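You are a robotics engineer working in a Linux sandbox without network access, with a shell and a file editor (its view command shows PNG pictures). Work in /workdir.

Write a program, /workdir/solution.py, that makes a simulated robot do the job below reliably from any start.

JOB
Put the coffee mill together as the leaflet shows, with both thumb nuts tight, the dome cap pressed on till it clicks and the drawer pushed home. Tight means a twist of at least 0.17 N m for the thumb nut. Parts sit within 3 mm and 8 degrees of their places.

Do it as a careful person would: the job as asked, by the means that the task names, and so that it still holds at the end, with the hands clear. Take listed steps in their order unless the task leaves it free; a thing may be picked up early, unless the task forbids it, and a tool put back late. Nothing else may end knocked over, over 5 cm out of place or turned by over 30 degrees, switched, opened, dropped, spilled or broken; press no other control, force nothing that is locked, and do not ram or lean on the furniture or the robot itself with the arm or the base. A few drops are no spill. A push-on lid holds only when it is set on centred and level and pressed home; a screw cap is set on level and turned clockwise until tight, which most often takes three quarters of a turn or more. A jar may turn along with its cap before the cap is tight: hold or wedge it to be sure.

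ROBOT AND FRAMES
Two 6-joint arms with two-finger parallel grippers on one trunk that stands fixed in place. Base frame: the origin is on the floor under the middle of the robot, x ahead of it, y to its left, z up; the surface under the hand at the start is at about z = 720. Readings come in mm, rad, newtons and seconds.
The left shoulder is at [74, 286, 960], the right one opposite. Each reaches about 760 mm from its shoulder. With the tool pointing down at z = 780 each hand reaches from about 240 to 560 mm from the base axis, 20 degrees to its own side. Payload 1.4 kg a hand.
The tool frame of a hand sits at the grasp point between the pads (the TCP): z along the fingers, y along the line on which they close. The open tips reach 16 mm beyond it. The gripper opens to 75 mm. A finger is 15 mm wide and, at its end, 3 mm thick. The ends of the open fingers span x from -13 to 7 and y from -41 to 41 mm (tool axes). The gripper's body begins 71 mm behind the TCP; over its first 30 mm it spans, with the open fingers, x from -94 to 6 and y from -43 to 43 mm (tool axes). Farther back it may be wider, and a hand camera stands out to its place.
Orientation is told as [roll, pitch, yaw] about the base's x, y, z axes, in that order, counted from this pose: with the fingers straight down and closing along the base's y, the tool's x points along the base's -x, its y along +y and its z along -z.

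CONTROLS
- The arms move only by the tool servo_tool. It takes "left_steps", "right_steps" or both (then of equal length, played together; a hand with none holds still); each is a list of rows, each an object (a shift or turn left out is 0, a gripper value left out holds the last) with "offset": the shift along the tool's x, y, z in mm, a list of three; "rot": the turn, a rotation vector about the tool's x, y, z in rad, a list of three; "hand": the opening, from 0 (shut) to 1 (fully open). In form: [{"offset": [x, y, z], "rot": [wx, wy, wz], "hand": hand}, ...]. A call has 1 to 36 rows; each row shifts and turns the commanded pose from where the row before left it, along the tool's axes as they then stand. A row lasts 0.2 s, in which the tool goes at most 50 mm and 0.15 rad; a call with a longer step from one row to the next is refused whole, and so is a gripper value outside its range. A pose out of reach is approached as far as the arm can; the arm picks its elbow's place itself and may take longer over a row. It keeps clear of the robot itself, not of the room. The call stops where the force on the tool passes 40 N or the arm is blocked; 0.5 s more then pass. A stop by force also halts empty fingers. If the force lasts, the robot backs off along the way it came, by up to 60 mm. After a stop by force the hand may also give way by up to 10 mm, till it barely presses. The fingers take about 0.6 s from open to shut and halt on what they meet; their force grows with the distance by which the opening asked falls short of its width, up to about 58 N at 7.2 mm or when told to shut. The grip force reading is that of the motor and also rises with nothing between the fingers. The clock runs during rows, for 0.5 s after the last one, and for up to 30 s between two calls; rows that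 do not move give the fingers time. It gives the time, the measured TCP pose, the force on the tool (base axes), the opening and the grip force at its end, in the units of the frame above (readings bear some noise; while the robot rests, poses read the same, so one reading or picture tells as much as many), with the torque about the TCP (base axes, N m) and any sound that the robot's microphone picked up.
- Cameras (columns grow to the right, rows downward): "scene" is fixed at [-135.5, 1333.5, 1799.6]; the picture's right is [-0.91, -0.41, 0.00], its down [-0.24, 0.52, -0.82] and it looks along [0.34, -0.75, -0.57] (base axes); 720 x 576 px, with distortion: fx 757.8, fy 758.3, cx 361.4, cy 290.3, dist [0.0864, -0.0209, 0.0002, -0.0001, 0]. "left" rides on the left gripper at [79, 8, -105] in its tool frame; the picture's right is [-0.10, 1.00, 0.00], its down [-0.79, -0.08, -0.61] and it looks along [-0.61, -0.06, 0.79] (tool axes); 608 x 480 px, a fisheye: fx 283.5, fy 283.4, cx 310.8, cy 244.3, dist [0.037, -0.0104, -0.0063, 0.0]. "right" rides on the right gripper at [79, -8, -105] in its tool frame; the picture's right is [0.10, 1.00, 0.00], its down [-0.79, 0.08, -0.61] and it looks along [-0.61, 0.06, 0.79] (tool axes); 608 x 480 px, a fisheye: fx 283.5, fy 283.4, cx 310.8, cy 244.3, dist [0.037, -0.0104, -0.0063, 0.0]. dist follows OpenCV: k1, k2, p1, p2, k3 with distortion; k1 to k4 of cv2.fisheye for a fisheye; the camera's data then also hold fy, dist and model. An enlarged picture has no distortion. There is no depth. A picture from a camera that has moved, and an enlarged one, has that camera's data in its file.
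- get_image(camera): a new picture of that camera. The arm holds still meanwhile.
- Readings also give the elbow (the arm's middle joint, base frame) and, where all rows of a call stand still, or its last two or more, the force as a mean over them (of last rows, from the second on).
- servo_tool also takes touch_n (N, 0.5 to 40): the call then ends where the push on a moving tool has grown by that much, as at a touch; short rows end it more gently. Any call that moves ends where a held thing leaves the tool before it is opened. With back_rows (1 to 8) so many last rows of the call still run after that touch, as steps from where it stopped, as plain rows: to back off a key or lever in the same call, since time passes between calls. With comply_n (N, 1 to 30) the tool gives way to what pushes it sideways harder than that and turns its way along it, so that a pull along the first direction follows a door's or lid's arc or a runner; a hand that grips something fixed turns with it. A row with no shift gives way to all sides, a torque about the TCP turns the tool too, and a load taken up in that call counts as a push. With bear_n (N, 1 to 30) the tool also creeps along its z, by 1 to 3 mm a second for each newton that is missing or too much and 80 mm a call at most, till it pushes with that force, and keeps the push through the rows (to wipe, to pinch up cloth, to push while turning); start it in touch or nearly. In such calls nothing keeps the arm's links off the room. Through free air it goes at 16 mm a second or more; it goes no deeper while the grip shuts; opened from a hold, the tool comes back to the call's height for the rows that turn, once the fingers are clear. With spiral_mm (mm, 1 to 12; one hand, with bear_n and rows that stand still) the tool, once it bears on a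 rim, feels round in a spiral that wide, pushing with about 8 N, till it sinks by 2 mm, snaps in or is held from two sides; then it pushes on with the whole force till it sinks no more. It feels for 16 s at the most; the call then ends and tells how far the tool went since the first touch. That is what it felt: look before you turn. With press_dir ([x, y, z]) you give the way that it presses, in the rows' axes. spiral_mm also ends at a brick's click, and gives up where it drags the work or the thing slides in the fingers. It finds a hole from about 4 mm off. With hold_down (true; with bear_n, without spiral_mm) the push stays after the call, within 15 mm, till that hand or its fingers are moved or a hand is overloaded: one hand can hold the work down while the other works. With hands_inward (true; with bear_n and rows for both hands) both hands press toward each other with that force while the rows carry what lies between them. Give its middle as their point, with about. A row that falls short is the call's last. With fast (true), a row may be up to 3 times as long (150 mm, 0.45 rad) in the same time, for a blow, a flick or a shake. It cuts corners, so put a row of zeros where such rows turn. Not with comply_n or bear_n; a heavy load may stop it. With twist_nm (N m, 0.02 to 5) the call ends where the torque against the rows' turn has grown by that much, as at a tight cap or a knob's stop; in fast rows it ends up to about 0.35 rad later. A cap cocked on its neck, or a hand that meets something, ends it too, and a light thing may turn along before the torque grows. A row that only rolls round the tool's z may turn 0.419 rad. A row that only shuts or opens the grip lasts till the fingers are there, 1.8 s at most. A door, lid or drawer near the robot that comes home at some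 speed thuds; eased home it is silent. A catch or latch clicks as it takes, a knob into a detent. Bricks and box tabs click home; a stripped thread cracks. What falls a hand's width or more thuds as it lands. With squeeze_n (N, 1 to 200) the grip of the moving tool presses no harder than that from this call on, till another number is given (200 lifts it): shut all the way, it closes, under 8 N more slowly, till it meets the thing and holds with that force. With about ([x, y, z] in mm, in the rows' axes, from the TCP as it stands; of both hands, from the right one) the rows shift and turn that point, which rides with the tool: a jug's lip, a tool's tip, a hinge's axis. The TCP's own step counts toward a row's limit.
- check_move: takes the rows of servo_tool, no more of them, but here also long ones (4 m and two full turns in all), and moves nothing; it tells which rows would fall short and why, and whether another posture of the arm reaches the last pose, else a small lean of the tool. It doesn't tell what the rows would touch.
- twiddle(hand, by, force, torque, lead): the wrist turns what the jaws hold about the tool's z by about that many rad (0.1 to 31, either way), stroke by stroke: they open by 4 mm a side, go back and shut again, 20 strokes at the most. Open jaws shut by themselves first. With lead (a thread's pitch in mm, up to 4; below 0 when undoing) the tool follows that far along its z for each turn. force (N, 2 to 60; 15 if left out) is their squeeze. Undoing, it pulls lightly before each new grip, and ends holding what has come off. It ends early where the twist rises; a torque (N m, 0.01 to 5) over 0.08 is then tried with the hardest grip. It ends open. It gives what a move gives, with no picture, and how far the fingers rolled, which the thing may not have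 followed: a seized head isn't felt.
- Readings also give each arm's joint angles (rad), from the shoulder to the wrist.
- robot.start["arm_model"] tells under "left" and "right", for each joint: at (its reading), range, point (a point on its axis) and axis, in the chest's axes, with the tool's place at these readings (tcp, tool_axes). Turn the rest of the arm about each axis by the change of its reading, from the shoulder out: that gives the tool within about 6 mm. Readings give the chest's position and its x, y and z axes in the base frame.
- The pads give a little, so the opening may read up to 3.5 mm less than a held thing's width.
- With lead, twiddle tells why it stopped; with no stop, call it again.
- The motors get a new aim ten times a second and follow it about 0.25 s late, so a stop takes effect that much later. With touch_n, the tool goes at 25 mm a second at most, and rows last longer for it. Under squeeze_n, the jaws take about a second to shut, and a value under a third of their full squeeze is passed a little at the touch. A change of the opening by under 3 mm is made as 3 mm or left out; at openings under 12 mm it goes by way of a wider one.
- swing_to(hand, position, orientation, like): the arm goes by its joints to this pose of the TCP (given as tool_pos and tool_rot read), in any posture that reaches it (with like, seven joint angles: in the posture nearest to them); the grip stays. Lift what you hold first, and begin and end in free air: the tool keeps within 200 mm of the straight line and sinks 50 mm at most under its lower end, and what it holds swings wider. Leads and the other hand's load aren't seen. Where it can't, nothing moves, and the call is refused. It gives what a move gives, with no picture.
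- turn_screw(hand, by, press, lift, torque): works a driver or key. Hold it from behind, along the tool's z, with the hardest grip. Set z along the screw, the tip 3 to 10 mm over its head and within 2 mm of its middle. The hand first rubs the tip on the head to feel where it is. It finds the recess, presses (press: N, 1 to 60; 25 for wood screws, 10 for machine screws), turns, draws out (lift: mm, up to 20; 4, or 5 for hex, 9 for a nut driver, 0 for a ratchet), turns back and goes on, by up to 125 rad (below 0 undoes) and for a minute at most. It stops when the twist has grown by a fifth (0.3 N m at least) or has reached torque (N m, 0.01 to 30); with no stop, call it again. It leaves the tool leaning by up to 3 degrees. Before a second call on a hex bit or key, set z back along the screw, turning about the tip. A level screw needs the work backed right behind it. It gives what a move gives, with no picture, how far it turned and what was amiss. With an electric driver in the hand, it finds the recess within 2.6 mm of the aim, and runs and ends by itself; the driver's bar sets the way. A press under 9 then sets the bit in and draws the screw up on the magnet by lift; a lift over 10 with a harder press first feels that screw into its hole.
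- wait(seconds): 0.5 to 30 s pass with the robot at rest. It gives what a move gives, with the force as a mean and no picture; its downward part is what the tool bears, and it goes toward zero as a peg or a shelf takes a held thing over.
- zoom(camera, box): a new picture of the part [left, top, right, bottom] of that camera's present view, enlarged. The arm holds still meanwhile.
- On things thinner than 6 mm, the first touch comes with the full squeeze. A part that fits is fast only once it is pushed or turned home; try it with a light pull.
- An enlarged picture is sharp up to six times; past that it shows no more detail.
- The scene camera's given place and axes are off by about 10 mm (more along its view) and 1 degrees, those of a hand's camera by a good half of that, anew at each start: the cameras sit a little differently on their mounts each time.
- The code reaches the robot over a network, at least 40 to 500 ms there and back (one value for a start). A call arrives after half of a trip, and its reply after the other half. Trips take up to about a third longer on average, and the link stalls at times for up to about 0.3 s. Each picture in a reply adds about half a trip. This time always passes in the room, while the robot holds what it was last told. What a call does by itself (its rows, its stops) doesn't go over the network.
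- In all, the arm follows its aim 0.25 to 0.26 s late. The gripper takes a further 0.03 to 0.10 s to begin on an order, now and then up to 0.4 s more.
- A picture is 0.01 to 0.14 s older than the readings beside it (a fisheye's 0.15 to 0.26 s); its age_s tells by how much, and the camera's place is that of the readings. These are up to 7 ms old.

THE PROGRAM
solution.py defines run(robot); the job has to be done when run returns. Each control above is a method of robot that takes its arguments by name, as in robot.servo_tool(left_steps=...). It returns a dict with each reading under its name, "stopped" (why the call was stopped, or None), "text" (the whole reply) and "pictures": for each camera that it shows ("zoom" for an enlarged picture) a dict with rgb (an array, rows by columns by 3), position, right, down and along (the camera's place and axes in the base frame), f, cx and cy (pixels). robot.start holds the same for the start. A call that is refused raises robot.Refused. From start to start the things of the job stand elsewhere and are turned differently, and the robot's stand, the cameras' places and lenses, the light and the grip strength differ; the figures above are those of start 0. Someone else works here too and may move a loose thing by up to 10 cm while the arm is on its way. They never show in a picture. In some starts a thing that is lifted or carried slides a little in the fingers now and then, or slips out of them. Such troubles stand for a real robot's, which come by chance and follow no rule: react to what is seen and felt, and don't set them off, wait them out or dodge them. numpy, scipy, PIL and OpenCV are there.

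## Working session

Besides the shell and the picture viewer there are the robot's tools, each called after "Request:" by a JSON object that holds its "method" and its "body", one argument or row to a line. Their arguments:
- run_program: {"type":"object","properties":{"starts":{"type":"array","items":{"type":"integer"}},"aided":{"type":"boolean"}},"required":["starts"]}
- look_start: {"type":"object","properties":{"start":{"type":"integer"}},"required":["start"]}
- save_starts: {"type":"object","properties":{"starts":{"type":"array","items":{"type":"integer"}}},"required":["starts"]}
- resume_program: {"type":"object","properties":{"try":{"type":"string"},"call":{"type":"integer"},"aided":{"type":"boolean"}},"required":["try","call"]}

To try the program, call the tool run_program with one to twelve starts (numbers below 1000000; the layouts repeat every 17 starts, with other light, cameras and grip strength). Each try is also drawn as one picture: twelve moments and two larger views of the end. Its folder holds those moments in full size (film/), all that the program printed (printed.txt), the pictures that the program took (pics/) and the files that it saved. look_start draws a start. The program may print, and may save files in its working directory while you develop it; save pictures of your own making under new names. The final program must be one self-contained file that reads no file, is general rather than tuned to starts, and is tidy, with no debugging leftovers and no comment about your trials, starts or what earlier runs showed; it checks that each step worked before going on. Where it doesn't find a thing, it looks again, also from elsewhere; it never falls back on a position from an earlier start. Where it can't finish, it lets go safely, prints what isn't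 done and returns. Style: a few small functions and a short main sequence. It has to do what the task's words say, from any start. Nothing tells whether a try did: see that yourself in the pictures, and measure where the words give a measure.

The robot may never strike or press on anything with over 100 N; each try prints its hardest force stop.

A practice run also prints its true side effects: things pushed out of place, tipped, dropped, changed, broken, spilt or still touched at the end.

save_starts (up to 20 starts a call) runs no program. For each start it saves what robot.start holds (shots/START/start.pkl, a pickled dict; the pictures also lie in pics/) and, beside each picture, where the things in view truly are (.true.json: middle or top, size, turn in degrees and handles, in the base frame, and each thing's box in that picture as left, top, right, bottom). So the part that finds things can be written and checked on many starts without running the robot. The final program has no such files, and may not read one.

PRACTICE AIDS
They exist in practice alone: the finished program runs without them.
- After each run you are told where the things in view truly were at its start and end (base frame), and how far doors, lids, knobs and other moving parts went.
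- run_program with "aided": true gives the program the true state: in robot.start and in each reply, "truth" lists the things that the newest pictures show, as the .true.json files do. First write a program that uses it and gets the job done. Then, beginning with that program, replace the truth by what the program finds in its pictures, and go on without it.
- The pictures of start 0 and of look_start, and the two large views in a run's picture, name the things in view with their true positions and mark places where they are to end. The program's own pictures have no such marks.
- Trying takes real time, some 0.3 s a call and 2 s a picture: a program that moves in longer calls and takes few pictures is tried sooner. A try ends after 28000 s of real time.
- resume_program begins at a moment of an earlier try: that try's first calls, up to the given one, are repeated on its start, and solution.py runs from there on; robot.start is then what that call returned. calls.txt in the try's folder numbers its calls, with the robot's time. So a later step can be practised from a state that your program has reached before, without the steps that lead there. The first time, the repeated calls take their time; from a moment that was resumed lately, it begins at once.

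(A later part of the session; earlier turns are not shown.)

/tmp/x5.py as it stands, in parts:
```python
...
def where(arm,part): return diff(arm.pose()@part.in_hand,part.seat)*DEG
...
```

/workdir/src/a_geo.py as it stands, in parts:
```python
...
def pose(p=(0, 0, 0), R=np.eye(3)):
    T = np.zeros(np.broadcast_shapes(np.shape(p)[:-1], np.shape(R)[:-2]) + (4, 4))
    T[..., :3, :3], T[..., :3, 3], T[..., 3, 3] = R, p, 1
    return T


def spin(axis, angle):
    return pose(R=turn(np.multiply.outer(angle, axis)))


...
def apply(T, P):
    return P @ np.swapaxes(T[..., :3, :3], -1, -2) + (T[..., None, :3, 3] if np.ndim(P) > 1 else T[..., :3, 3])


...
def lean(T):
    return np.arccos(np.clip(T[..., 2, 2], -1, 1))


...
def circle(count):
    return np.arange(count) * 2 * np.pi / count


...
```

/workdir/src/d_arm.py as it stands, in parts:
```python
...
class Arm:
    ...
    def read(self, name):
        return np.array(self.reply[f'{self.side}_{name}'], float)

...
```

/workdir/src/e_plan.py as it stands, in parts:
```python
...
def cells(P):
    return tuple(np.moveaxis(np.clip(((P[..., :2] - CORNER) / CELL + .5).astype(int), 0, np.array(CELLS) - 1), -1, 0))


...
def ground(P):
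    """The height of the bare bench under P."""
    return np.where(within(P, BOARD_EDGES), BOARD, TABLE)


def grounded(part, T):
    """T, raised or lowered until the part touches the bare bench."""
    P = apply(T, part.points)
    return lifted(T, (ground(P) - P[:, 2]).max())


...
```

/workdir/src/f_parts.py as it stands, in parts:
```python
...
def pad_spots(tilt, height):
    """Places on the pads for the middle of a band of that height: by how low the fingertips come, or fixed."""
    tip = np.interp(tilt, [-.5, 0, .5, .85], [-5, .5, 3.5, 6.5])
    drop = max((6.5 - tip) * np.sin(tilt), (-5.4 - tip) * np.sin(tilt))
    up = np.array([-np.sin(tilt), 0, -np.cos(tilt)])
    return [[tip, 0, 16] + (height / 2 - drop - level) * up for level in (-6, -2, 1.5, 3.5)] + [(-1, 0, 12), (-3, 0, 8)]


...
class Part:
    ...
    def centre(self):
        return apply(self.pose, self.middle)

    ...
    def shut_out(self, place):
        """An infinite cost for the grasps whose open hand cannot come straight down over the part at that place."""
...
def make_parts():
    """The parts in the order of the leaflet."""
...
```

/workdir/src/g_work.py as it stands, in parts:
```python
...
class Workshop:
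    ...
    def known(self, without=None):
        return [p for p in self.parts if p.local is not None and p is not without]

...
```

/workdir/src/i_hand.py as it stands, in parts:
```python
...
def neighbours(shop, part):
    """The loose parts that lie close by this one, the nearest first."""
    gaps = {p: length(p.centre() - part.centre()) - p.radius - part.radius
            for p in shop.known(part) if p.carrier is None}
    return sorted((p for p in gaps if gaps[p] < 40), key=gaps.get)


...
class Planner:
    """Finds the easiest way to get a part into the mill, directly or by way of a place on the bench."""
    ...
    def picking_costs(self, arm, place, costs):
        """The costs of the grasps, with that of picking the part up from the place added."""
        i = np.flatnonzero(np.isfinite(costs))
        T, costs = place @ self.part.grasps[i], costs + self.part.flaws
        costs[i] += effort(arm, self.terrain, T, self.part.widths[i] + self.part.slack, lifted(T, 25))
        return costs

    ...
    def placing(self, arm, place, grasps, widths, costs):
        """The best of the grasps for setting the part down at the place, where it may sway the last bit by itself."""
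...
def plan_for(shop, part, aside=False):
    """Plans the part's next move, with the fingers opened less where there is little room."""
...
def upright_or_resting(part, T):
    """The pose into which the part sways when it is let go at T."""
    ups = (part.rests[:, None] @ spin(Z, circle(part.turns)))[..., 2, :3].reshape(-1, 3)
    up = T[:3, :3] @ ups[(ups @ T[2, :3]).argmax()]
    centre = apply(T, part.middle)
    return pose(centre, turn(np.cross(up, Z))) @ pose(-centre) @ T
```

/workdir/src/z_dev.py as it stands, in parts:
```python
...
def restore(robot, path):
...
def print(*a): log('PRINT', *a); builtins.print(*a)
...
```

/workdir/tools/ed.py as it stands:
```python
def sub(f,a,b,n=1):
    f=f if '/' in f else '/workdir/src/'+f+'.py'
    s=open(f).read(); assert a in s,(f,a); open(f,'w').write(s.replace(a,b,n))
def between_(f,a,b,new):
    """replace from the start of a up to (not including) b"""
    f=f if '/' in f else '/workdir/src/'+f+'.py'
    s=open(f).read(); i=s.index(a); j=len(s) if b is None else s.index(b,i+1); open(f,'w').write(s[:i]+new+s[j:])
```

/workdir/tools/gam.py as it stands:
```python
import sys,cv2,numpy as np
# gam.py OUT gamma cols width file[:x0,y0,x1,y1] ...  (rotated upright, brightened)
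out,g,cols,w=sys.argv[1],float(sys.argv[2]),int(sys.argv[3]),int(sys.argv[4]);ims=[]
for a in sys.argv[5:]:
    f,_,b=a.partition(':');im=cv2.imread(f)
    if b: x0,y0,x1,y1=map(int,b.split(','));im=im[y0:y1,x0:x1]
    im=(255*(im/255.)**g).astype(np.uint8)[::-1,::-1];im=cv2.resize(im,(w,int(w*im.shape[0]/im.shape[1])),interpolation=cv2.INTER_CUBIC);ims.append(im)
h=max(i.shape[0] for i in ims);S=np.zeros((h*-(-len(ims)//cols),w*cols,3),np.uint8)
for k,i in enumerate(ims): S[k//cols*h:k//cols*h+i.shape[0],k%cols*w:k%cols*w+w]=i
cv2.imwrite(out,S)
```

Request:
{"method": "run_program", "body": {
  "starts": [137,138,139,140,141,142,143,144,145,146,147,148]
}}

```text
start 137: the program ran to its end; ended at 1879 s after 1180 calls; force stops 0; side effects: none; picture: runs/040_start137/film.png
truly, at the start (base frame, mm): brass bush middle [407.0, 49.0, 737.0], turned 86.0 degrees; ring burr middle [533.0, -280.0, 746.0], turned 29.0 degrees; burr spindle middle [352.0, -196.0, 765.0], turned 103.0 degrees; bean hopper middle [465.0, 198.0, 758.0], turned -90.0 degrees; notched collar middle [338.0, -281.0, 724.0], turned 56.0 degrees; mill crank middle [381.0, -101.0, 747.0], turned -29.0 degrees; grounds drawer middle [490.0, 433.0, 749.0], turned 53.0 degrees; thumb nut middle [560.0, -72.0, 739.0], turned 101.0 degrees; thumb nut middle [523.0, -117.0, 739.0], turned 30.0 degrees; dome cap middle [395.0, -211.0, 740.0], turned -56.0 degrees; coffee mill case middle [535.0, 35.0, 777.0], turned -90.0 degrees; mill board middle [500.0, 35.0, 726.0], turned -90.0 degrees
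truly, at the end (base frame, mm): ring burr middle [536.0, 34.0, 802.0], turned 90.0 degrees; burr spindle middle [537.0, 34.0, 843.0], turned 91.0 degrees; bean hopper middle [538.0, 34.0, 832.0], turned -89.0 degrees; notched collar middle [537.0, 34.0, 864.0], turned -1.0 degrees; mill crank middle [537.0, -6.0, 881.0], turned -90.0 degrees; grounds drawer middle [517.0, 35.0, 762.0], turned -90.0 degrees; thumb nut middle [483.0, 88.0, 816.0], turned 32.0 degrees; thumb nut middle [591.0, -19.0, 816.0], turned -63.0 degrees; dome cap middle [537.0, 33.0, 889.0], turned 50.0 degrees; teal gym shorts middle [609.0, -474.0, 754.0], its own corners (two of the hem, then the upper outer ends) [[563.0, -464.0, 721.0], [572.0, -593.0, 721.0], [676.0, -593.0, 725.0], [702.0, -444.0, 722.0]], the middle of its top edge [629.0, -550.0, 721.0], 18% lying open
Trying again: the nut is not where it was.
The nut is down and has borne a twist of 0.33 N m.
The nut is down and has borne a twist of 0.42 N m.
The coffee mill is put together.

start 138: the program ran to its end; ended at 2218 s after 1359 calls; force stops 0; side effects: none; picture: runs/040_start138/film.png
truly, at the start (base frame, mm): brass bush middle [434.0, -24.0, 737.0], turned -85.0 degrees; ring burr middle [475.0, -334.0, 742.0], turned -175.0 degrees; burr spindle middle [531.0, -160.0, 777.0], turned -127.0 degrees; bean hopper middle [465.0, 198.0, 758.0], turned -90.0 degrees; notched collar middle [388.0, -323.0, 733.0], turned 50.0 degrees; mill crank middle [439.0, -195.0, 747.0], turned 64.0 degrees; grounds drawer middle [513.0, 393.0, 754.0], turned 160.0 degrees; thumb nut middle [379.0, -173.0, 729.0], turned 170.0 degrees; thumb nut middle [545.0, -99.0, 739.0], turned 42.0 degrees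; dome cap middle [547.0, -214.0, 740.0], turned -117.0 degrees; coffee mill case middle [535.0, 35.0, 777.0], turned -90.0 degrees; mill board middle [500.0, 35.0, 726.0], turned -90.0 degrees; teal gym shorts middle [609.0, -474.0, 754.0], its own corners (two of the hem, then the upper outer ends) [[563.0, -464.0, 721.0], [572.0, -593.0, 721.0], [676.0, -593.0, 725.0], [702.0, -444.0, 722.0]], the middle of its top edge [629.0, -550.0, 721.0], 18% lying open
truly, at the end (base frame, mm): burr spindle middle [537.0, 35.0, 843.0], turned 180.0 degrees; bean hopper middle [537.0, 35.0, 832.0], turned -89.0 degrees; notched collar middle [537.0, 34.0, 864.0], turned -176.0 degrees; mill crank middle [536.0, -4.0, 881.0], turned -90.0 degrees; grounds drawer middle [517.0, 33.0, 762.0], turned -90.0 degrees; thumb nut middle [482.0, 89.0, 816.0], turned 138.0 degrees; thumb nut middle [590.0, -19.0, 816.0], turned 60.0 degrees; dome cap middle [537.0, 34.0, 889.0], turned 5.0 degrees; teal gym shorts middle [609.0, -474.0, 754.0], its own corners (two of the hem, then the upper outer ends) [[563.0, -464.0, 721.0], [572.0, -593.0, 721.0], [676.0, -593.0, 725.0], [702.0, -444.0, 722.0]], the middle of its top edge [629.0, -550.0, 721.0], 18% lying open
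The nut is down and has borne a twist of 0.25 N m.
The nut is down and has borne a twist of 0.66 N m.
The coffee mill is put together.

start 139: the program ran to its end; ended at 1495 s after 782 calls; force stops 0; side effects: none; picture: runs/040_start139/film.png
truly, at the start (base frame, mm): brass bush middle [441.0, -89.0, 737.0], turned -54.0 degrees; ring burr middle [570.0, -383.0, 742.0], turned -18.0 degrees; burr spindle middle [550.0, -149.0, 777.0], turned -99.0 degrees; bean hopper middle [515.0, 148.0, 758.0], turned -90.0 degrees; notched collar middle [460.0, -446.0, 724.0], turned -7.0 degrees; mill crank middle [422.0, -237.0, 732.0], turned -87.0 degrees; grounds drawer middle [467.0, 376.0, 749.0], turned 155.0 degrees; thumb nut middle [500.0, -271.0, 739.0], turned 4.0 degrees; thumb nut middle [386.0, -191.0, 727.0], turned -59.0 degrees; dome cap middle [479.0, -198.0, 740.0], turned 102.0 degrees; mill board middle [550.0, -15.0, 726.0], turned -90.0 degrees; coffee mill case middle [585.0, -15.0, 777.0], turned -90.0 degrees
truly, at the end (base frame, mm): brass bush middle [588.0, -15.0, 793.0], turned -71.0 degrees; ring burr middle [587.0, -15.0, 802.0], turned 90.0 degrees; burr spindle middle [587.0, -15.0, 843.0], turned -6.0 degrees; bean hopper middle [586.0, -14.0, 832.0], turned -90.0 degrees; notched collar middle [460.0, -446.0, 724.0], turned -7.0 degrees; mill crank middle [422.0, -237.0, 732.0], turned -88.0 degrees; grounds drawer middle [567.0, -16.0, 762.0], turned -89.0 degrees; thumb nut middle [526.0, -245.0, 739.0], turned -108.0 degrees; thumb nut middle [641.0, -68.0, 816.0], turned -17.0 degrees; dome cap middle [480.0, -198.0, 740.0], turned 102.0 degrees
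The nut is down and has borne a twist of 0.29 N m.
Trying again: the hand met something.
Trying again: the nut is not where it was.
Trying again: the nut is not where it was.
Trying again: the nut is not where it was.
Trying again: the nut is not where it was.
Trying again: the nut is not where it was.
Trying again: the nut is not where it was.
Trying again: the nut is not where it was.
Trying again: the nut is not where it was.
Trying again: the nut is not where it was.
Trying again: the nut is not where it was.
Trying again: the nut is not where it was.
Trying again: the nut is not where it was.
Trying again: the nut is not where it was.
Not done: nut, collar, crank, cap.

start 140: the program ran to its end; ended at 1638 s after 1063 calls; force stops 0; side effects: none; picture: runs/040_start140/film.png
truly, at the start (base frame, mm): brass bush middle [396.0, -42.0, 737.0], turned -170.0 degrees; ring burr middle [598.0, -329.0, 746.0], turned 125.0 degrees; burr spindle middle [407.0, -252.0, 777.0], turned -62.0 degrees; bean hopper middle [465.0, 148.0, 758.0], turned -90.0 degrees; notched collar middle [414.0, -446.0, 724.0], turned -27.0 degrees; mill crank middle [371.0, -186.0, 744.0], turned 26.0 degrees; grounds drawer middle [367.0, 333.0, 750.0], turned -75.0 degrees; thumb nut middle [340.0, -271.0, 727.0], turned 33.0 degrees; thumb nut middle [536.0, -147.0, 739.0], turned -152.0 degrees; dome cap middle [472.0, -267.0, 740.0], turned -90.0 degrees; coffee mill case middle [535.0, -15.0, 777.0], turned -90.0 degrees; mill board middle [500.0, -15.0, 726.0], turned -90.0 degrees
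truly, at the end (base frame, mm): burr spindle middle [537.0, -16.0, 843.0], turned -92.0 degrees; bean hopper middle [537.0, -15.0, 832.0], turned -89.0 degrees; notched collar middle [536.0, -16.0, 864.0], turned -60.0 degrees; mill crank middle [535.0, -55.0, 881.0], turned -93.0 degrees; grounds drawer middle [517.0, -15.0, 762.0], turned -90.0 degrees; thumb nut middle [482.0, 38.0, 816.0], turned -30.0 degrees; thumb nut middle [591.0, -69.0, 816.0], turned 147.0 degrees; dome cap middle [536.0, -17.0, 889.0], turned -150.0 degrees; teal gym shorts middle [609.0, -524.0, 754.0], its own corners (two of the hem, then the upper outer ends) [[563.0, -514.0, 721.0], [572.0, -643.0, 721.0], [676.0, -643.0, 725.0], [702.0, -494.0, 722.0]], the middle of its top edge [629.0, -600.0, 721.0], 18% lying open
The nut is down and has borne a twist of 0.29 N m.
The nut is down and has borne a twist of 0.50 N m.
The coffee mill is put together.

start 141: the program ran to its end; ended at 2157 s after 1151 calls; force stops 0; side effects: none; picture: runs/040_start141/film.png
truly, at the start (base frame, mm): brass bush middle [389.0, -94.0, 725.0], turned -6.0 degrees; ring burr middle [646.0, -291.0, 746.0], turned -40.0 degrees; burr spindle middle [575.0, -205.0, 777.0], turned -174.0 degrees; bean hopper middle [515.0, 98.0, 758.0], turned -90.0 degrees; notched collar middle [484.0, -349.0, 736.0], turned -157.0 degrees; mill crank middle [468.0, -266.0, 747.0], turned -90.0 degrees; grounds drawer middle [513.0, 284.0, 754.0], turned -42.0 degrees; thumb nut middle [514.0, -168.0, 739.0], turned -40.0 degrees; thumb nut middle [405.0, -257.0, 727.0], turned -135.0 degrees; dome cap middle [404.0, -325.0, 728.0], turned -156.0 degrees; coffee mill case middle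 [585.0, -65.0, 777.0], turned -90.0 degrees; mill board middle [550.0, -65.0, 726.0], turned -90.0 degrees
truly, at the end (base frame, mm): ring burr middle [587.0, -65.0, 802.0], turned 0.0 degrees; burr spindle middle [589.0, -65.0, 843.0], turned 178.0 degrees; bean hopper middle [589.0, -64.0, 832.0], turned -89.0 degrees; notched collar middle [589.0, -65.0, 864.0], turned -58.0 degrees; mill crank middle [588.0, -104.0, 881.0], turned -92.0 degrees; grounds drawer middle [568.0, -67.0, 762.0], turned -90.0 degrees; thumb nut middle [534.0, -12.0, 816.0], turned 13.0 degrees; thumb nut middle [642.0, -119.0, 816.0], turned -99.0 degrees; dome cap middle [589.0, -66.0, 889.0], turned 139.0 degrees; teal gym shorts middle [659.0, -574.0, 754.0], its own corners (two of the hem, then the upper outer ends) [[613.0, -564.0, 721.0], [622.0, -693.0, 721.0], [726.0, -693.0, 725.0], [752.0, -544.0, 722.0]], the middle of its top edge [679.0, -650.0, 721.0], 18% lying open
The nut is down and has borne a twist of 0.26 N m.
The nut is down and has borne a twist of 0.57 N m.
The coffee mill is put together.

start 142: the program ran to its end; ended at 1702 s after 1057 calls; force stops 0; side effects: none; picture: runs/040_start142/film.png
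truly, at the start (base frame, mm): brass bush middle [337.0, 61.0, 725.0], turned 132.0 degrees; ring burr middle [569.0, -314.0, 746.0], turned 98.0 degrees; burr spindle middle [491.0, -73.0, 777.0], turned 116.0 degrees; bean hopper middle [465.0, 198.0, 758.0], turned -90.0 degrees; notched collar middle [314.0, -256.0, 724.0], turned 124.0 degrees; mill crank middle [498.0, -242.0, 747.0], turned -15.0 degrees; grounds drawer middle [476.0, 403.0, 752.0], turned -170.0 degrees; thumb nut middle [326.0, -188.0, 727.0], turned -69.0 degrees; thumb nut middle [518.0, -150.0, 739.0], turned -16.0 degrees; dome cap middle [574.0, -155.0, 740.0], turned -107.0 degrees; coffee mill case middle [535.0, 35.0, 777.0], turned -90.0 degrees; mill board middle [500.0, 35.0, 726.0], turned -90.0 degrees; teal gym shorts middle [609.0, -474.0, 754.0], its own corners (two of the hem, then the upper outer ends) [[563.0, -464.0, 721.0], [572.0, -593.0, 721.0], [676.0, -593.0, 725.0], [702.0, -444.0, 722.0]], the middle of its top edge [629.0, -550.0, 721.0], 18% lying open
truly, at the end (base frame, mm): ring burr middle [537.0, 35.0, 802.0], turned -178.0 degrees; burr spindle middle [537.0, 35.0, 843.0], turned 90.0 degrees; bean hopper middle [537.0, 35.0, 832.0], turned -89.0 degrees; notched collar middle [537.0, 34.0, 864.0], turned -178.0 degrees; mill crank middle [536.0, -5.0, 881.0], turned -90.0 degrees; grounds drawer middle [518.0, 35.0, 762.0], turned -90.0 degrees; thumb nut middle [483.0, 89.0, 816.0], turned -165.0 degrees; thumb nut middle [592.0, -19.0, 816.0], turned 53.0 degrees; dome cap middle [537.0, 34.0, 889.0], turned -147.0 degrees; teal gym shorts middle [609.0, -474.0, 754.0], its own corners (two of the hem, then the upper outer ends) [[563.0, -464.0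, 721.0], [572.0, -593.0, 721.0], [676.0, -593.0, 725.0], [702.0, -444.0, 722.0]], the middle of its top edge [629.0, -550.0, 721.0], 18% lying open
Trying again: the drawer does not go in.
The nut is down and has borne a twist of 0.25 N m.
The nut is down and has borne a twist of 0.30 N m.
The coffee mill is put together.

start 143: the program ran to its end; ended at 1739 s after 1013 calls; force stops 0; side effects: none; picture: runs/040_start143/film.png
truly, at the start (base frame, mm): brass bush middle [320.0, 27.0, 725.0], turned 24.0 degrees; ring burr middle [563.0, -377.0, 744.0], turned -57.0 degrees; burr spindle middle [484.0, -203.0, 777.0], turned 127.0 degrees; bean hopper middle [465.0, 148.0, 758.0], turned -90.0 degrees; notched collar middle [427.0, -428.0, 724.0], turned 172.0 degrees; mill crank middle [402.0, -218.0, 747.0], turned -141.0 degrees; grounds drawer middle [483.0, 325.0, 754.0], turned -54.0 degrees; thumb nut middle [483.0, -131.0, 739.0], turned -105.0 degrees; thumb nut middle [550.0, -186.0, 739.0], turned 99.0 degrees; dome cap middle [567.0, -265.0, 740.0], turned -122.0 degrees; coffee mill case middle [535.0, -15.0, 777.0], turned -90.0 degrees; mill board middle [500.0, -15.0, 726.0], turned -90.0 degrees
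truly, at the end (base frame, mm): ring burr middle [537.0, -15.0, 802.0], turned 0.0 degrees; burr spindle middle [538.0, -16.0, 843.0], turned 91.0 degrees; bean hopper middle [538.0, -15.0, 832.0], turned -89.0 degrees; notched collar middle [537.0, -16.0, 864.0], turned 148.0 degrees; mill crank middle [538.0, -55.0, 881.0], turned -89.0 degrees; grounds drawer middle [518.0, -16.0, 762.0], turned -90.0 degrees; thumb nut middle [483.0, 39.0, 816.0], turned 145.0 degrees; thumb nut middle [592.0, -69.0, 816.0], turned 82.0 degrees; dome cap middle [537.0, -17.0, 889.0], turned 179.0 degrees; teal gym shorts middle [609.0, -524.0, 753.0], its own corners (two of the hem, then the upper outer ends) [[563.0, -514.0, 721.0], [572.0, -644.0, 721.0], [676.0, -643.0, 725.0], [702.0, -494.0, 722.0]], the middle of its top edge [629.0, -600.0, 721.0], 18% lying open
The nut is down and has borne a twist of 0.49 N m.
The nut is down and has borne a twist of 0.39 N m.
Trying again: the hand met something.
The coffee mill is put together.

start 144: the program ran to its end; ended at 1852 s after 1177 calls; force stops 0; side effects: none; picture: runs/040_start144/film.png
truly, at the start (base frame, mm): brass bush middle [424.0, -104.0, 728.0], turned 86.0 degrees; ring burr middle [643.0, -355.0, 746.0], turned 12.0 degrees; burr spindle middle [615.0, -203.0, 777.0], turned -79.0 degrees; bean hopper middle [515.0, 98.0, 758.0], turned -90.0 degrees; notched collar middle [366.0, -411.0, 724.0], turned -132.0 degrees; mill crank middle [378.0, -285.0, 735.0], turned -105.0 degrees; grounds drawer middle [421.0, 264.0, 752.0], turned 118.0 degrees; thumb nut middle [465.0, -239.0, 739.0], turned -17.0 degrees; thumb nut middle [560.0, -200.0, 739.0], turned -135.0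 degrees; dome cap middle [477.0, -312.0, 740.0], turned -82.0 degrees; coffee mill case middle [585.0, -65.0, 777.0], turned -90.0 degrees; mill board middle [550.0, -65.0, 726.0], turned -90.0 degrees
truly, at the end (base frame, mm): ring burr middle [587.0, -66.0, 802.0], turned 90.0 degrees; burr spindle middle [588.0, -65.0, 843.0], turned -90.0 degrees; bean hopper middle [588.0, -64.0, 832.0], turned -89.0 degrees; notched collar middle [588.0, -65.0, 864.0], turned -29.0 degrees; mill crank middle [588.0, -104.0, 881.0], turned -90.0 degrees; grounds drawer middle [568.0, -64.0, 762.0], turned -90.0 degrees; thumb nut middle [642.0, -119.0, 816.0], turned -36.0 degrees; thumb nut middle [533.0, -11.0, 816.0], turned 169.0 degrees; dome cap middle [588.0, -65.0, 889.0], turned -151.0 degrees; teal gym shorts middle [659.0, -574.0, 754.0], its own corners (two of the hem, then the upper outer ends) [[613.0, -564.0, 721.0], [622.0, -693.0, 721.0], [726.0, -693.0, 725.0], [752.0, -544.0, 722.0]], the middle of its top edge [679.0, -650.0, 721.0], 18% lying open
The nut is down and has borne a twist of 0.25 N m.
The nut is down and has borne a twist of 0.31 N m.
The coffee mill is put together.

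start 145: the program ran to its end; ended at 1727 s after 1096 calls; force stops 0; side effects: none; picture: runs/040_start145/film.png
truly, at the start (base frame, mm): brass bush middle [329.0, 23.0, 725.0], turned 71.0 degrees; ring burr middle [555.0, -381.0, 743.0], turned 12.0 degrees; burr spindle middle [472.0, -166.0, 777.0], turned -127.0 degrees; bean hopper middle [465.0, 148.0, 758.0], turned -90.0 degrees; notched collar middle [322.0, -435.0, 724.0], turned 46.0 degrees; mill crank middle [364.0, -248.0, 735.0], turned -93.0 degrees; grounds drawer middle [421.0, 371.0, 750.0], turned -140.0 degrees; thumb nut middle [419.0, -243.0, 739.0], turned 159.0 degrees; thumb nut middle [544.0, -176.0, 739.0], turned 89.0 degrees; dome cap middle [472.0, -267.0, 740.0], turned -90.0 degrees; coffee mill case middle [535.0, -15.0, 777.0], turned -90.0 degrees; mill board middle [500.0, -15.0, 726.0], turned -90.0 degrees
truly, at the end (base frame, mm): burr spindle middle [537.0, -16.0, 843.0], turned -179.0 degrees; bean hopper middle [537.0, -16.0, 832.0], turned -90.0 degrees; notched collar middle [537.0, -16.0, 864.0], turned -2.0 degrees; mill crank middle [537.0, -56.0, 881.0], turned -89.0 degrees; grounds drawer middle [517.0, -16.0, 762.0], turned -90.0 degrees; thumb nut middle [483.0, 39.0, 816.0], turned 155.0 degrees; thumb nut middle [590.0, -70.0, 816.0], turned 52.0 degrees; dome cap middle [537.0, -17.0, 889.0], turned -160.0 degrees; teal gym shorts middle [608.0, -523.0, 751.0], its own corners (two of the hem, then the upper outer ends) [[563.0, -514.0, 721.0], [573.0, -645.0, 721.0], [677.0, -641.0, 726.0], [702.0, -494.0, 722.0]], the middle of its top edge [629.0, -600.0, 721.0], 18% lying open
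Trying again: the hand met something.
The nut is down and has borne a twist of 0.25 N m.
The nut is down and has borne a twist of 0.32 N m.
The coffee mill is put together.

start 146: the program ran to its end; ended at 1768 s after 1152 calls; force stops 0; side effects: none; picture: runs/040_start146/film.png
truly, at the start (base frame, mm): brass bush middle [296.0, -109.0, 725.0], turned -68.0 degrees; ring burr middle [527.0, -392.0, 746.0], turned 36.0 degrees; burr spindle middle [572.0, -328.0, 777.0], turned 71.0 degrees; bean hopper middle [485.0, 98.0, 758.0], turned 1.0 degrees; notched collar middle [306.0, -344.0, 724.0], turned -100.0 degrees; mill crank middle [503.0, -187.0, 747.0], turned 13.0 degrees; grounds drawer middle [514.0, 303.0, 752.0], turned 8.0 degrees; thumb nut middle [352.0, -228.0, 727.0], turned 65.0 degrees; thumb nut middle [514.0, -258.0, 739.0], turned -114.0 degrees; dome cap middle [378.0, -318.0, 728.0], turned -68.0 degrees; coffee mill case middle [535.0, -65.0, 777.0], turned -90.0 degrees; mill board middle [500.0, -65.0, 726.0], turned -90.0 degrees
truly, at the end (base frame, mm): burr spindle middle [536.0, -66.0, 843.0], turned 90.0 degrees; bean hopper middle [536.0, -66.0, 832.0], turned -91.0 degrees; notched collar middle [536.0, -67.0, 864.0], turned -1.0 degrees; mill crank middle [534.0, -106.0, 881.0], turned -91.0 degrees; grounds drawer middle [517.0, -68.0, 762.0], turned -90.0 degrees; thumb nut middle [591.0, -120.0, 816.0], turned -17.0 degrees; thumb nut middle [483.0, -12.0, 816.0], turned -146.0 degrees; dome cap middle [535.0, -67.0, 889.0], turned -37.0 degrees; teal gym shorts middle [609.0, -574.0, 754.0], its own corners (two of the hem, then the upper outer ends) [[563.0, -564.0, 721.0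], [572.0, -693.0, 721.0], [676.0, -693.0, 725.0], [702.0, -544.0, 722.0]], the middle of its top edge [629.0, -650.0, 721.0], 18% lying open
The nut is down and has borne a twist of 0.42 N m.
Trying again: the nut has slipped.
Trying again: the nut is not where it was.
The nut is down and has borne a twist of 0.79 N m.
Trying again: the crank is not where it was.
The coffee mill is put together.

start 147: the program ran to its end; ended at 2006 s after 1171 calls; force stops 0; side effects: none; picture: runs/040_start147/film.png
truly, at the start (base frame, mm): brass bush middle [440.0, -83.0, 737.0], turned -167.0 degrees; ring burr middle [528.0, -386.0, 746.0], turned -124.0 degrees; burr spindle middle [371.0, -218.0, 765.0], turned -175.0 degrees; bean hopper middle [465.0, 98.0, 758.0], turned -90.0 degrees; notched collar middle [430.0, -428.0, 732.0], turned -105.0 degrees; mill crank middle [553.0, -273.0, 747.0], turned 112.0 degrees; grounds drawer middle [408.0, 296.0, 753.0], turned -146.0 degrees; thumb nut middle [401.0, -285.0, 739.0], turned -133.0 degrees; thumb nut middle [328.0, -252.0, 727.0], turned -174.0 degrees; coffee mill case middle [535.0, -65.0, 777.0], turned -90.0 degrees; mill board middle [500.0, -65.0, 726.0], turned -90.0 degrees
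truly, at the end (base frame, mm): burr spindle middle [537.0, -67.0, 843.0], turned 179.0 degrees; bean hopper middle [537.0, -66.0, 832.0], turned -90.0 degrees; notched collar middle [537.0, -67.0, 864.0], turned 29.0 degrees; mill crank middle [536.0, -106.0, 881.0], turned -91.0 degrees; grounds drawer middle [517.0, -67.0, 762.0], turned -90.0 degrees; thumb nut middle [482.0, -12.0, 816.0], turned 160.0 degrees; thumb nut middle [590.0, -120.0, 816.0], turned -92.0 degrees; dome cap middle [537.0, -68.0, 889.0], turned -75.0 degrees; teal gym shorts middle [609.0, -574.0, 754.0], its own corners (two of the hem, then the upper outer ends) [[563.0, -564.0, 721.0], [572.0, -693.0, 721.0], [676.0, -693.0, 725.0], [702.0, -544.0, 722.0]], the middle of its top edge [629.0, -650.0, 721.0], 18% lying open
Trying again: the cap is not where it was.
Trying again: the hand met something.
The nut is down and has borne a twist of 0.25 N m.
The nut is down and has borne a twist of 0.37 N m.
Trying again: the cap is not where it was.
The coffee mill is put together.

start 148: the program ran to its end; ended at 2078 s after 1147 calls; force stops 0; side effects: none; picture: runs/040_start148/film.png
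truly, at the start (base frame, mm): brass bush middle [434.0, 7.0, 737.0], turned 138.0 degrees; ring burr middle [474.0, -340.0, 746.0], turned -94.0 degrees; burr spindle middle [468.0, -271.0, 777.0], turned -10.0 degrees; bean hopper middle [465.0, 148.0, 758.0], turned -90.0 degrees; notched collar middle [395.0, -323.0, 736.0], turned -176.0 degrees; mill crank middle [554.0, -159.0, 747.0], turned 144.0 degrees; grounds drawer middle [417.0, 373.0, 749.0], turned -83.0 degrees; thumb nut middle [325.0, -191.0, 727.0], turned 23.0 degrees; thumb nut middle [428.0, -202.0, 739.0], turned 120.0 degrees; dome cap middle [359.0, -251.0, 728.0], turned -24.0 degrees; teal gym shorts middle [609.0, -524.0, 754.0], its own corners (two of the hem, then the upper outer ends) [[563.0, -514.0, 721.0], [572.0, -643.0, 721.0], [676.0, -643.0, 725.0], [702.0, -494.0, 722.0]], the middle of its top edge [629.0, -600.0, 721.0], 18% lying open
truly, at the end (base frame, mm): ring burr middle [537.0, -15.0, 802.0], turned -89.0 degrees; burr spindle middle [537.0, -15.0, 843.0], turned 1.0 degrees; bean hopper middle [537.0, -15.0, 832.0], turned -89.0 degrees; notched collar middle [537.0, -15.0, 864.0], turned -116.0 degrees; mill crank middle [537.0, -54.0, 881.0], turned -89.0 degrees; grounds drawer middle [517.0, -15.0, 762.0], turned -90.0 degrees; thumb nut middle [483.0, 38.0, 816.0], turned -60.0 degrees; thumb nut middle [591.0, -69.0, 816.0], turned 102.0 degrees; dome cap middle [537.0, -15.0, 889.0], turned -86.0 degrees; teal gym shorts middle [609.0, -524.0, 754.0], its own corners (two of the hem, then the upper outer ends) [[563.0, -514.0, 721.0], [572.0, -643.0, 721.0], [676.0, -643.0, 725.0], [702.0, -494.0, 722.0]], the middle of its top edge [629.0, -600.0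, 721.0], 18% lying open
Trying again: the hopper is not where it was.
Trying again: the nut is not where it was.
The nut is down and has borne a twist of 0.35 N m.
The nut is down and has borne a twist of 0.56 N m.
Trying again: the hand does not get round the collar.
The coffee mill is put together.
```

```bash
cd /workdir; ls runs/040_start139 runs/040_start139/pics | head -20; ls runs/040_start139/pics | wc -l;  ls runs/040_start139/pics | grep png | tail -70 | tr '\n' ' '; tail -150 runs/040_start139/calls.txt | awk '{printf "%s:%s ", $1,$4}' | head -c 3000
```

```text
runs/040_start139:
calls.txt
film
film.png
pics
printed.txt
solution.py

runs/040_start139/pics:
000_left.json
000_left.png
000_right.json
000_right.png
000_scene.json
000_scene.png
010_zoom.json
010_zoom.png
013_zoom.json
013_zoom.png
014_right.json
374
548_right.png 549_zoom.png 553_right.png 554_zoom.png 569_right.png 570_zoom.png 585_right.png 586_zoom.png 601_right.png 602_zoom.png 616_right.png 617_zoom.png 633_right.png 634_zoom.png 650_right.png 651_zoom.png 665_right.png 666_zoom.png 681_right.png 682_zoom.png 697_right.png 698_zoom.png 713_right.png 714_zoom.png 728_right.png 729_zoom.png 744_right.png 745_zoom.png 750_zoom.png 754_zoom.png 758_zoom.png 763_right.png 764_zoom.png 765_zoom.png 770_right.png 771_zoom.png 772_zoom.png 776_right.png 777_zoom.png 778_zoom.png 783_right.png 784_zoom.png 785_zoom.png 789_right.png 790_zoom.png 791_zoom.png 796_right.png 797_zoom.png 798_zoom.png 802_right.png 803_zoom.png 804_zoom.png 809_right.png 810_zoom.png 811_zoom.png 815_right.png 816_zoom.png 817_zoom.png 822_right.png 823_zoom.png 824_zoom.png 828_right.png 829_zoom.png 830_zoom.png 835_right.png 836_zoom.png 837_zoom.png 841_right.png 842_zoom.png 843_zoom.png 633:servo_tool 634:servo_tool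 635:servo_tool 636:servo_tool 637:servo_tool 638:servo_tool 639:servo_tool 640:servo_tool 641:wait 642:get_image 643:zoom 644:servo_tool 645:servo_tool 646:servo_tool 647:servo_tool 648:servo_tool 649:servo_tool 650:servo_tool 651:servo_tool 652:servo_tool 653:servo_tool 654:servo_tool 655:servo_tool 656:wait 657:get_image 658:zoom 659:servo_tool 660:servo_tool 661:servo_tool 662:servo_tool 663:servo_tool 664:servo_tool 665:servo_tool 666:servo_tool 667:servo_tool 668:servo_tool 669:servo_tool 670:servo_tool 671:wait 672:get_image 673:zoom 674:servo_tool 675:servo_tool 676:servo_tool 677:servo_tool 678:servo_tool 679:servo_tool 680:servo_tool 681:servo_tool 682:servo_tool 683:servo_tool 684:servo_tool 685:servo_tool 686:wait 687:get_image 688:zoom 689:servo_tool 690:swing_to 691:servo_tool 692:wait 693:zoom 694:servo_tool 695:servo_tool 696:wait 697:zoom 698:servo_tool 699:servo_tool 700:wait 701:zoom 702:servo_tool 703:swing_to 704:servo_tool 705:wait 706:get_image 707:zoom 708:zoom 709:swing_to 710:servo_tool 711:wait 712:get_image 713:zoom 714:zoom 715:swing_to 716:servo_tool 717:wait 718:get_image 719:zoom 720:zoom 721:swing_to 722:servo_tool 723:wait 724:get_image 725:zoom 726:zoom 727:swing_to 728:servo_tool 729:wait 730:get_image 731:zoom 732:zoom 733:swing_to 734:servo_tool 735:wait 736:get_image 737:zoom 738:zoom 739:swing_to 740:servo_tool 741:wait 742:get_image 743:zoom 744:zoom 745:swing_to 746:servo_tool 747:wait 748:get_image 749:zoom 750:zoom 751:swing_to 752:servo_tool 753:wait 754:get_image 755:zoom 756:zoom 757:swing_to 758:servo_tool 759:wait 760:get_image 761:zoom 762:zoom 763:swing_to 764:servo_tool 765:wait 766:get_image 767:zoom 768:zoom 769:swing_to 770:servo_tool 771:wait 772:get_image 773:zoom 774:zoom 775:swing_to 776:servo_tool 777:wait 778:get_image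 779:zoom 780:zoom 781:swing_to 782:servo_tool 
```

```bash
cd /workdir; P=runs/040_start139/pics; python tools/gam.py /tmp/v.png .7 3 420 $P/750_zoom.png $P/758_zoom.png $P/763_right.png $P/764_zoom.png $P/765_zoom.png $P/770_right.png $P/771_zoom.png $P/772_zoom.png $P/843_zoom.png
```

```text
(no output)
```

View /tmp/v.png

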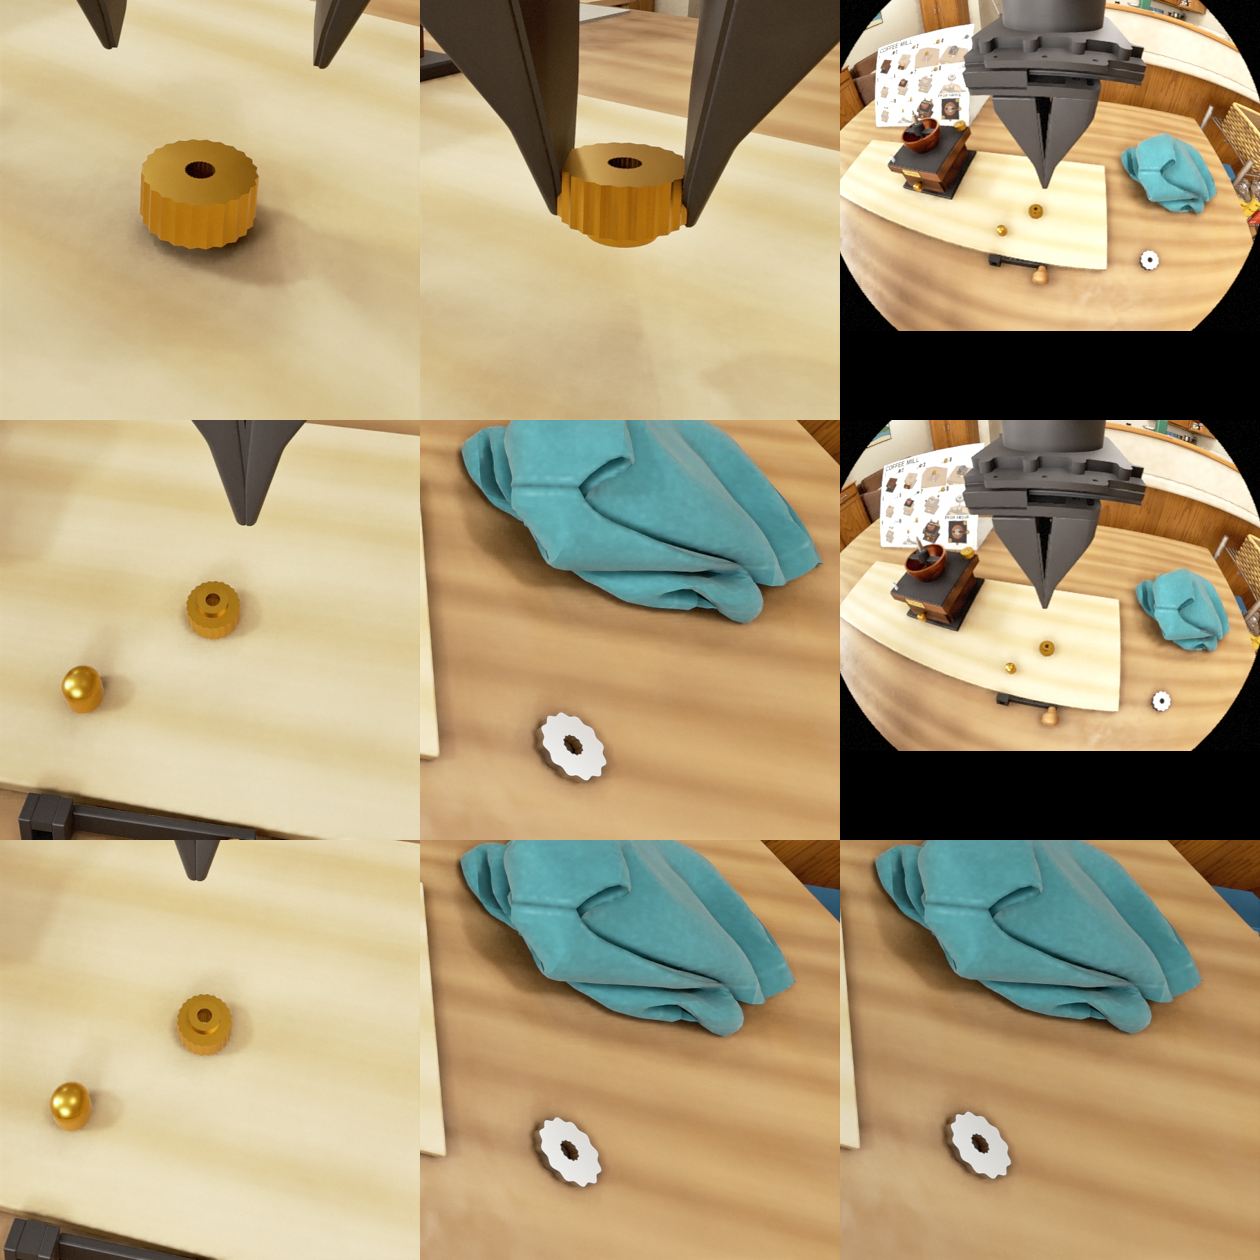

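```bash
cd /workdir; cat > /tmp/t.py <<'EOF'
exec(open('/workdir/tools/lib.py').read())
shop=restore(None,'/workdir/runs/039_start122/cp_5nut.pkl')
nut=shop.parts[6]
print(nut.pose[:3,3], [ (p.name,p.centre().round()) for p in shop.known() if p.carrier is None])
for name,k in (('nut',6),('cap',9),('burr',2)):
  part=shop.parts[k]; part.carrier=None
  for xy in ((-59,-230),(-150,-330)):
    for yaw in (0,.13):
        part.pose=grounded(part,pose([*xy,0])@spin(Z,yaw)@spin(X,np.pi)); t=time.time()
        plan=plan_for(shop,part)
        print(name,xy,yaw,plan.cost,None if plan.place is None else (lean(plan.place)*57.3), 'shut_out ok',np.isfinite(part.shut_out(part.pose)).sum(), f'{time.time()-t:.0f}s')
  part.local=None
EOF
OMP_NUM_THREADS=1 python /tmp/t.py
```

```text
[ -80.35 -257.48  -77.86] [('nut', array([ -80., -257.,  -71.])), ('collar', array([-128., -430.,  -76.])), ('crank', array([-164., -224.,  -73.])), ('cap', array([-102., -183.,  -68.]))]
nut (-59, -230) 0 inf None shut_out ok 768 35s
nut (-59, -230) 0.13 inf None shut_out ok 768 35s
nut (-150, -330) 0 16.44652537052636 107.19662952534756 shut_out ok 768 19s
nut (-150, -330) 0.13 18.592960446192585 98.60162952534756 shut_out ok 768 19s
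cap (-59, -230) 0 15.41823527487269 107.19662952534757 shut_out ok 768 18s
cap (-59, -230) 0.13 14.876672812395688 98.60162952534756 shut_out ok 768 18s
cap (-150, -330) 0 15.218016680324324 98.60162952534756 shut_out ok 768 18s
cap (-150, -330) 0.13 15.927960276234431 98.60162952534756 shut_out ok 768 18s
burr (-59, -230) 0 47.44129881408522 98.60162952534755 shut_out ok 252 17s
burr (-59, -230) 0.13 50.86127212752291 98.60162952534755 shut_out ok 260 17s
burr (-150, -330) 0 47.91769816123747 98.60162952534755 shut_out ok 252 16s
burr (-150, -330) 0.13 49.28018669166936 98.60162952534755 shut_out ok 260 16s
```

```bash
cd /workdir; cat > /tmp/t.py <<'EOF'
exec(open('/workdir/tools/lib.py').read())
shop=restore(None,'/workdir/runs/039_start122/cp_5nut.pkl')
part=shop.parts[6]
for xy in ((-59,-230),(-150,-330)):
    part.pose=grounded(part,pose([*xy,0])@spin(X,np.pi)); pl=Planner(shop,part); rest=part.rests[1]
    fits=(lean(rest @ spin(Z, circle(part.turns))[:, None] @ part.grasps) > 1.85).any(0)
    so=part.shut_out(part.pose); tilt=np.round(180-lean(part.pose@part.grasps)*57.3)
    print(xy,'fits&free',[(t,int((fits&np.isfinite(so)&(tilt==t)).sum())) for t in np.unique(tilt[np.isfinite(so)])])
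    places=pl.places(rest); print(len(places))
    for arm in shop.arms:
        c=pl.picking_costs(arm,part.pose,np.where(fits,so,np.inf))
        print(arm.side,[(t,int(np.isfinite(c[tilt==t]).sum()),round(c[tilt==t].min(),1)) for t in np.unique(tilt[np.isfinite(c)])])
        i=np.argsort(c)[:min(150,np.isfinite(c).sum())]
        if len(i):
            print('  top150 tilts',np.unique(tilt[i],return_counts=True))
            i=np.flatnonzero(np.isfinite(c))
            for t in np.unique(tilt[i]):
                j=i[tilt[i]==t]; print('   ',t,round(min(pl.placing(arm,p,part.grasps[j],part.widths[j],c[j]).cost for p in places[::3]),1),end='')
            print()
EOF
OMP_NUM_THREADS=1 python /tmp/t.py | sed 's/np.float64//g' | head -c 5000
```

```text
(-59, -230) fits&free [((36.0), 96), ((42.0), 96), ((48.0), 96), ((54.0), 96), ((60.0), 96), ((66.0), 96), ((72.0), 96), ((78.0), 96)]
60
right []
left []
(-150, -330) fits&free [((36.0), 96), ((42.0), 96), ((48.0), 96), ((54.0), 96), ((60.0), 96), ((66.0), 96), ((72.0), 96), ((78.0), 96)]
60
right [((36.0), 1, (2.7)), ((42.0), 1, (3.4)), ((48.0), 1, (5.5))]
  top150 tilts (array([36., 42., 48.]), array([1, 1, 1]))
    36.0 5.5    42.0 5.1    48.0 6.4
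left []
```

```bash
cd /workdir; cat > tools/audit.py <<'EOF'
# can each part be got from each rest, at random free places, to its seat? (planner only)
exec(open('/workdir/tools/lib.py').read())
if os.environ.get('OLD'): exec(open('/workdir/old/v10/f_parts.py').read())
rng=np.random.default_rng(int(sys.argv[1]))
stage={0:'found',1:'0drawer',2:'1bush',3:'2burr',6:'5nut',7:'6nut',8:'7collar',9:'8crank'}
for k in map(int,sys.argv[2].split(',')):
  for s in map(int,sys.argv[3].split(',')):
    n=len(make_parts()[k].rests)
    for r in range(1,n):
        if len(sys.argv)>4 and r!=n-1: continue
        shop=restore(None,f'/workdir/runs/039_start{s}/cp_{stage[k]}.pkl'); part=shop.parts[k]; t=time.time()
        if part.local is None: continue
        terrain=shop.terrain(part); c=part.centre()[:2]
        for _ in range(500):
            xy=c*rng.uniform(.6,1)+rng.uniform(-45,45,2)
            T=grounded(part,pose([*xy,0])@spin(Z,rng.uniform(0,7))@part.rests[r]@pose(-part.middle)); P=apply(T,part.points)
            if np.ptp(ground(P))==0 and (terrain.widened[cells(P)][:,1]<ground(P)+1).all(): break
        part.pose=T; out=f'{s} {part.name} lean{lean(T)*57.3:.0f} {xy.round()}:'
        for step in range(6):
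            for other in [part,*neighbours(shop,part)]:
                plan=plan_for(shop,other,aside=other is not part)
                if np.isfinite(plan.cost): break
            else: out+=' NO PLAN'; break
            out+=f' {"" if other is part else "aside "+other.name} {plan.arm.side[0]}{plan.cost:.0f}'
            if plan.place is None: out+=' IN'; break
            other.pose=grounded(other,upright_or_resting(other,plan.place)); out+=f'>{lean(other.pose)*57.3:.0f}'
        print(out,f'({time.time()-t:.0f}s)',flush=True)
EOF
cat > /tmp/e.py <<'EOF'
exec(open('/workdir/tools/ed.py').read())
sub('f_parts','''    """Places on the pads for the middle of a band of that height: by how low the fingertips come, or fixed."""
''','''    """Places on the pads for the middle of a band of that height: by how low the fingertips come, or fixed.

    A tilt of over a quarter turn is for a part that lies upside down.
    """
    tilt = tilt - np.pi * np.trunc(tilt / 1.6)
''')
EOF
python /tmp/e.py; export OMP_NUM_THREADS=1
(timeout 560 python tools/audit.py 1 6 122,119,127,133,130,135 last > /tmp/a1.txt 2>&1 & timeout 560 python tools/audit.py 2 9,2,8,0 122,127 last > /tmp/a2.txt 2>&1; wait); cat /tmp/a1.txt /tmp/a2.txt | cut -c1-200
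```

```text
122 nut lean180 [ -24. -239.]:  r15>90  l4 IN (23s)
119 nut lean180 [ -16. -142.]:  r15>90  l3 IN (27s)
127 nut lean180 [-60. -88.]:  r16>90  r3 IN (26s)
133 nut lean180 [ -90. -127.]:  r15>90  r3 IN (24s)
130 nut lean180 [-205. -170.]:  r15>90  l3 IN (26s)
135 nut lean180 [ -60. -201.]:  r15>90  l4 IN (23s)
122 cap lean180 [ -90. -101.]:  r15>90  r4 IN (21s)
127 cap lean180 [ -67. -237.]:  r14>90  r3 IN (21s)
122 burr lean180 [   6. -257.]:  r59>90  r13>90  l4 IN (30s)
127 burr lean180 [   2. -215.]:  r19>90  r5 IN (10s)
122 crank lean166 [-177. -213.]:  r53>86  l14>0  l9 IN (92s)
127 crank lean166 [-180. -162.]:  r55>166  r51>86  l12>0  r7 IN (173s)
122 drawer lean180 [-157.  426.]: NO PLAN (12s)
127 drawer lean180 [-198.  336.]: NO PLAN (11s)
```

```bash
cd /workdir; export OMP_NUM_THREADS=1
(OLD=1 timeout 560 python tools/audit.py 2 9,2,8,0 122,127 last > /tmp/a1.txt 2>&1 & timeout 560 python tools/audit.py 3 0,1,2,3,6,7,9,8 122,127 > /tmp/a2.txt 2>&1; wait); cat /tmp/a1.txt; echo; cat /tmp/a2.txt | cut -c1-200
```

```text
122 cap lean180 [ -90. -101.]:  r15>90  r4 IN (24s)
127 cap lean180 [ -67. -237.]:  r14>90  r3 IN (24s)
122 burr lean180 [   6. -257.]:  r59>90  r14>90  l4 IN (33s)
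127 burr lean180 [   2. -215.]:  r19>90  r5 IN (12s)
122 crank lean166 [-177. -213.]:  r55>86  r20>0  r12>0  r10>0  l9 IN (133s)
127 crank lean166 [-180. -162.]:  r54>86  l20>0  r7 IN (101s)
122 drawer lean180 [-157.  426.]: NO PLAN (14s)
127 drawer lean180 [-198.  336.]: NO PLAN (14s)

122 drawer lean90 [-141.  415.]: NO PLAN (14s)
122 drawer lean90 [-105.  400.]: NO PLAN (15s)
122 drawer lean180 [-80. 306.]: aside hopper l5>0 aside hopper l5>0 aside hopper l5>0 aside hopper l5>0 aside hopper l5>0 aside hopper l5>0 (139s)
127 drawer lean90 [-190.  291.]: aside hopper l4>0 aside hopper r4>0 aside hopper r4>0 aside hopper r4>0 NO PLAN (105s)
127 drawer lean90 [-185.  284.]: aside hopper l4>0 aside hopper r4>0 NO PLAN (63s)
127 drawer lean180 [-200.  350.]: NO PLAN (15s)
122 bush lean90 [-79. -96.]:  r9>0  r5 IN (41s)
127 bush lean90 [ -99. -154.]:  r11>0  r4 IN (42s)
122 burr lean90 [ -46. -280.]:  r13>0  r3 IN (8s)
122 burr lean180 [ -28. -259.]:  r16>90  l4 IN (14s)
127 burr lean90 [  21. -258.]:  r14>90  l4 IN (13s)
127 burr lean180 [  17. -263.]:  r16>90  r5 IN (13s)
122 spindle lean98 [ -53. -115.]:  l7>0  r2 IN (18s)
127 spindle lean98 [  22. -141.]:  r8 IN (1s)
122 nut lean90 [ -42. -224.]:  r11>90  r3 IN (30s)
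```

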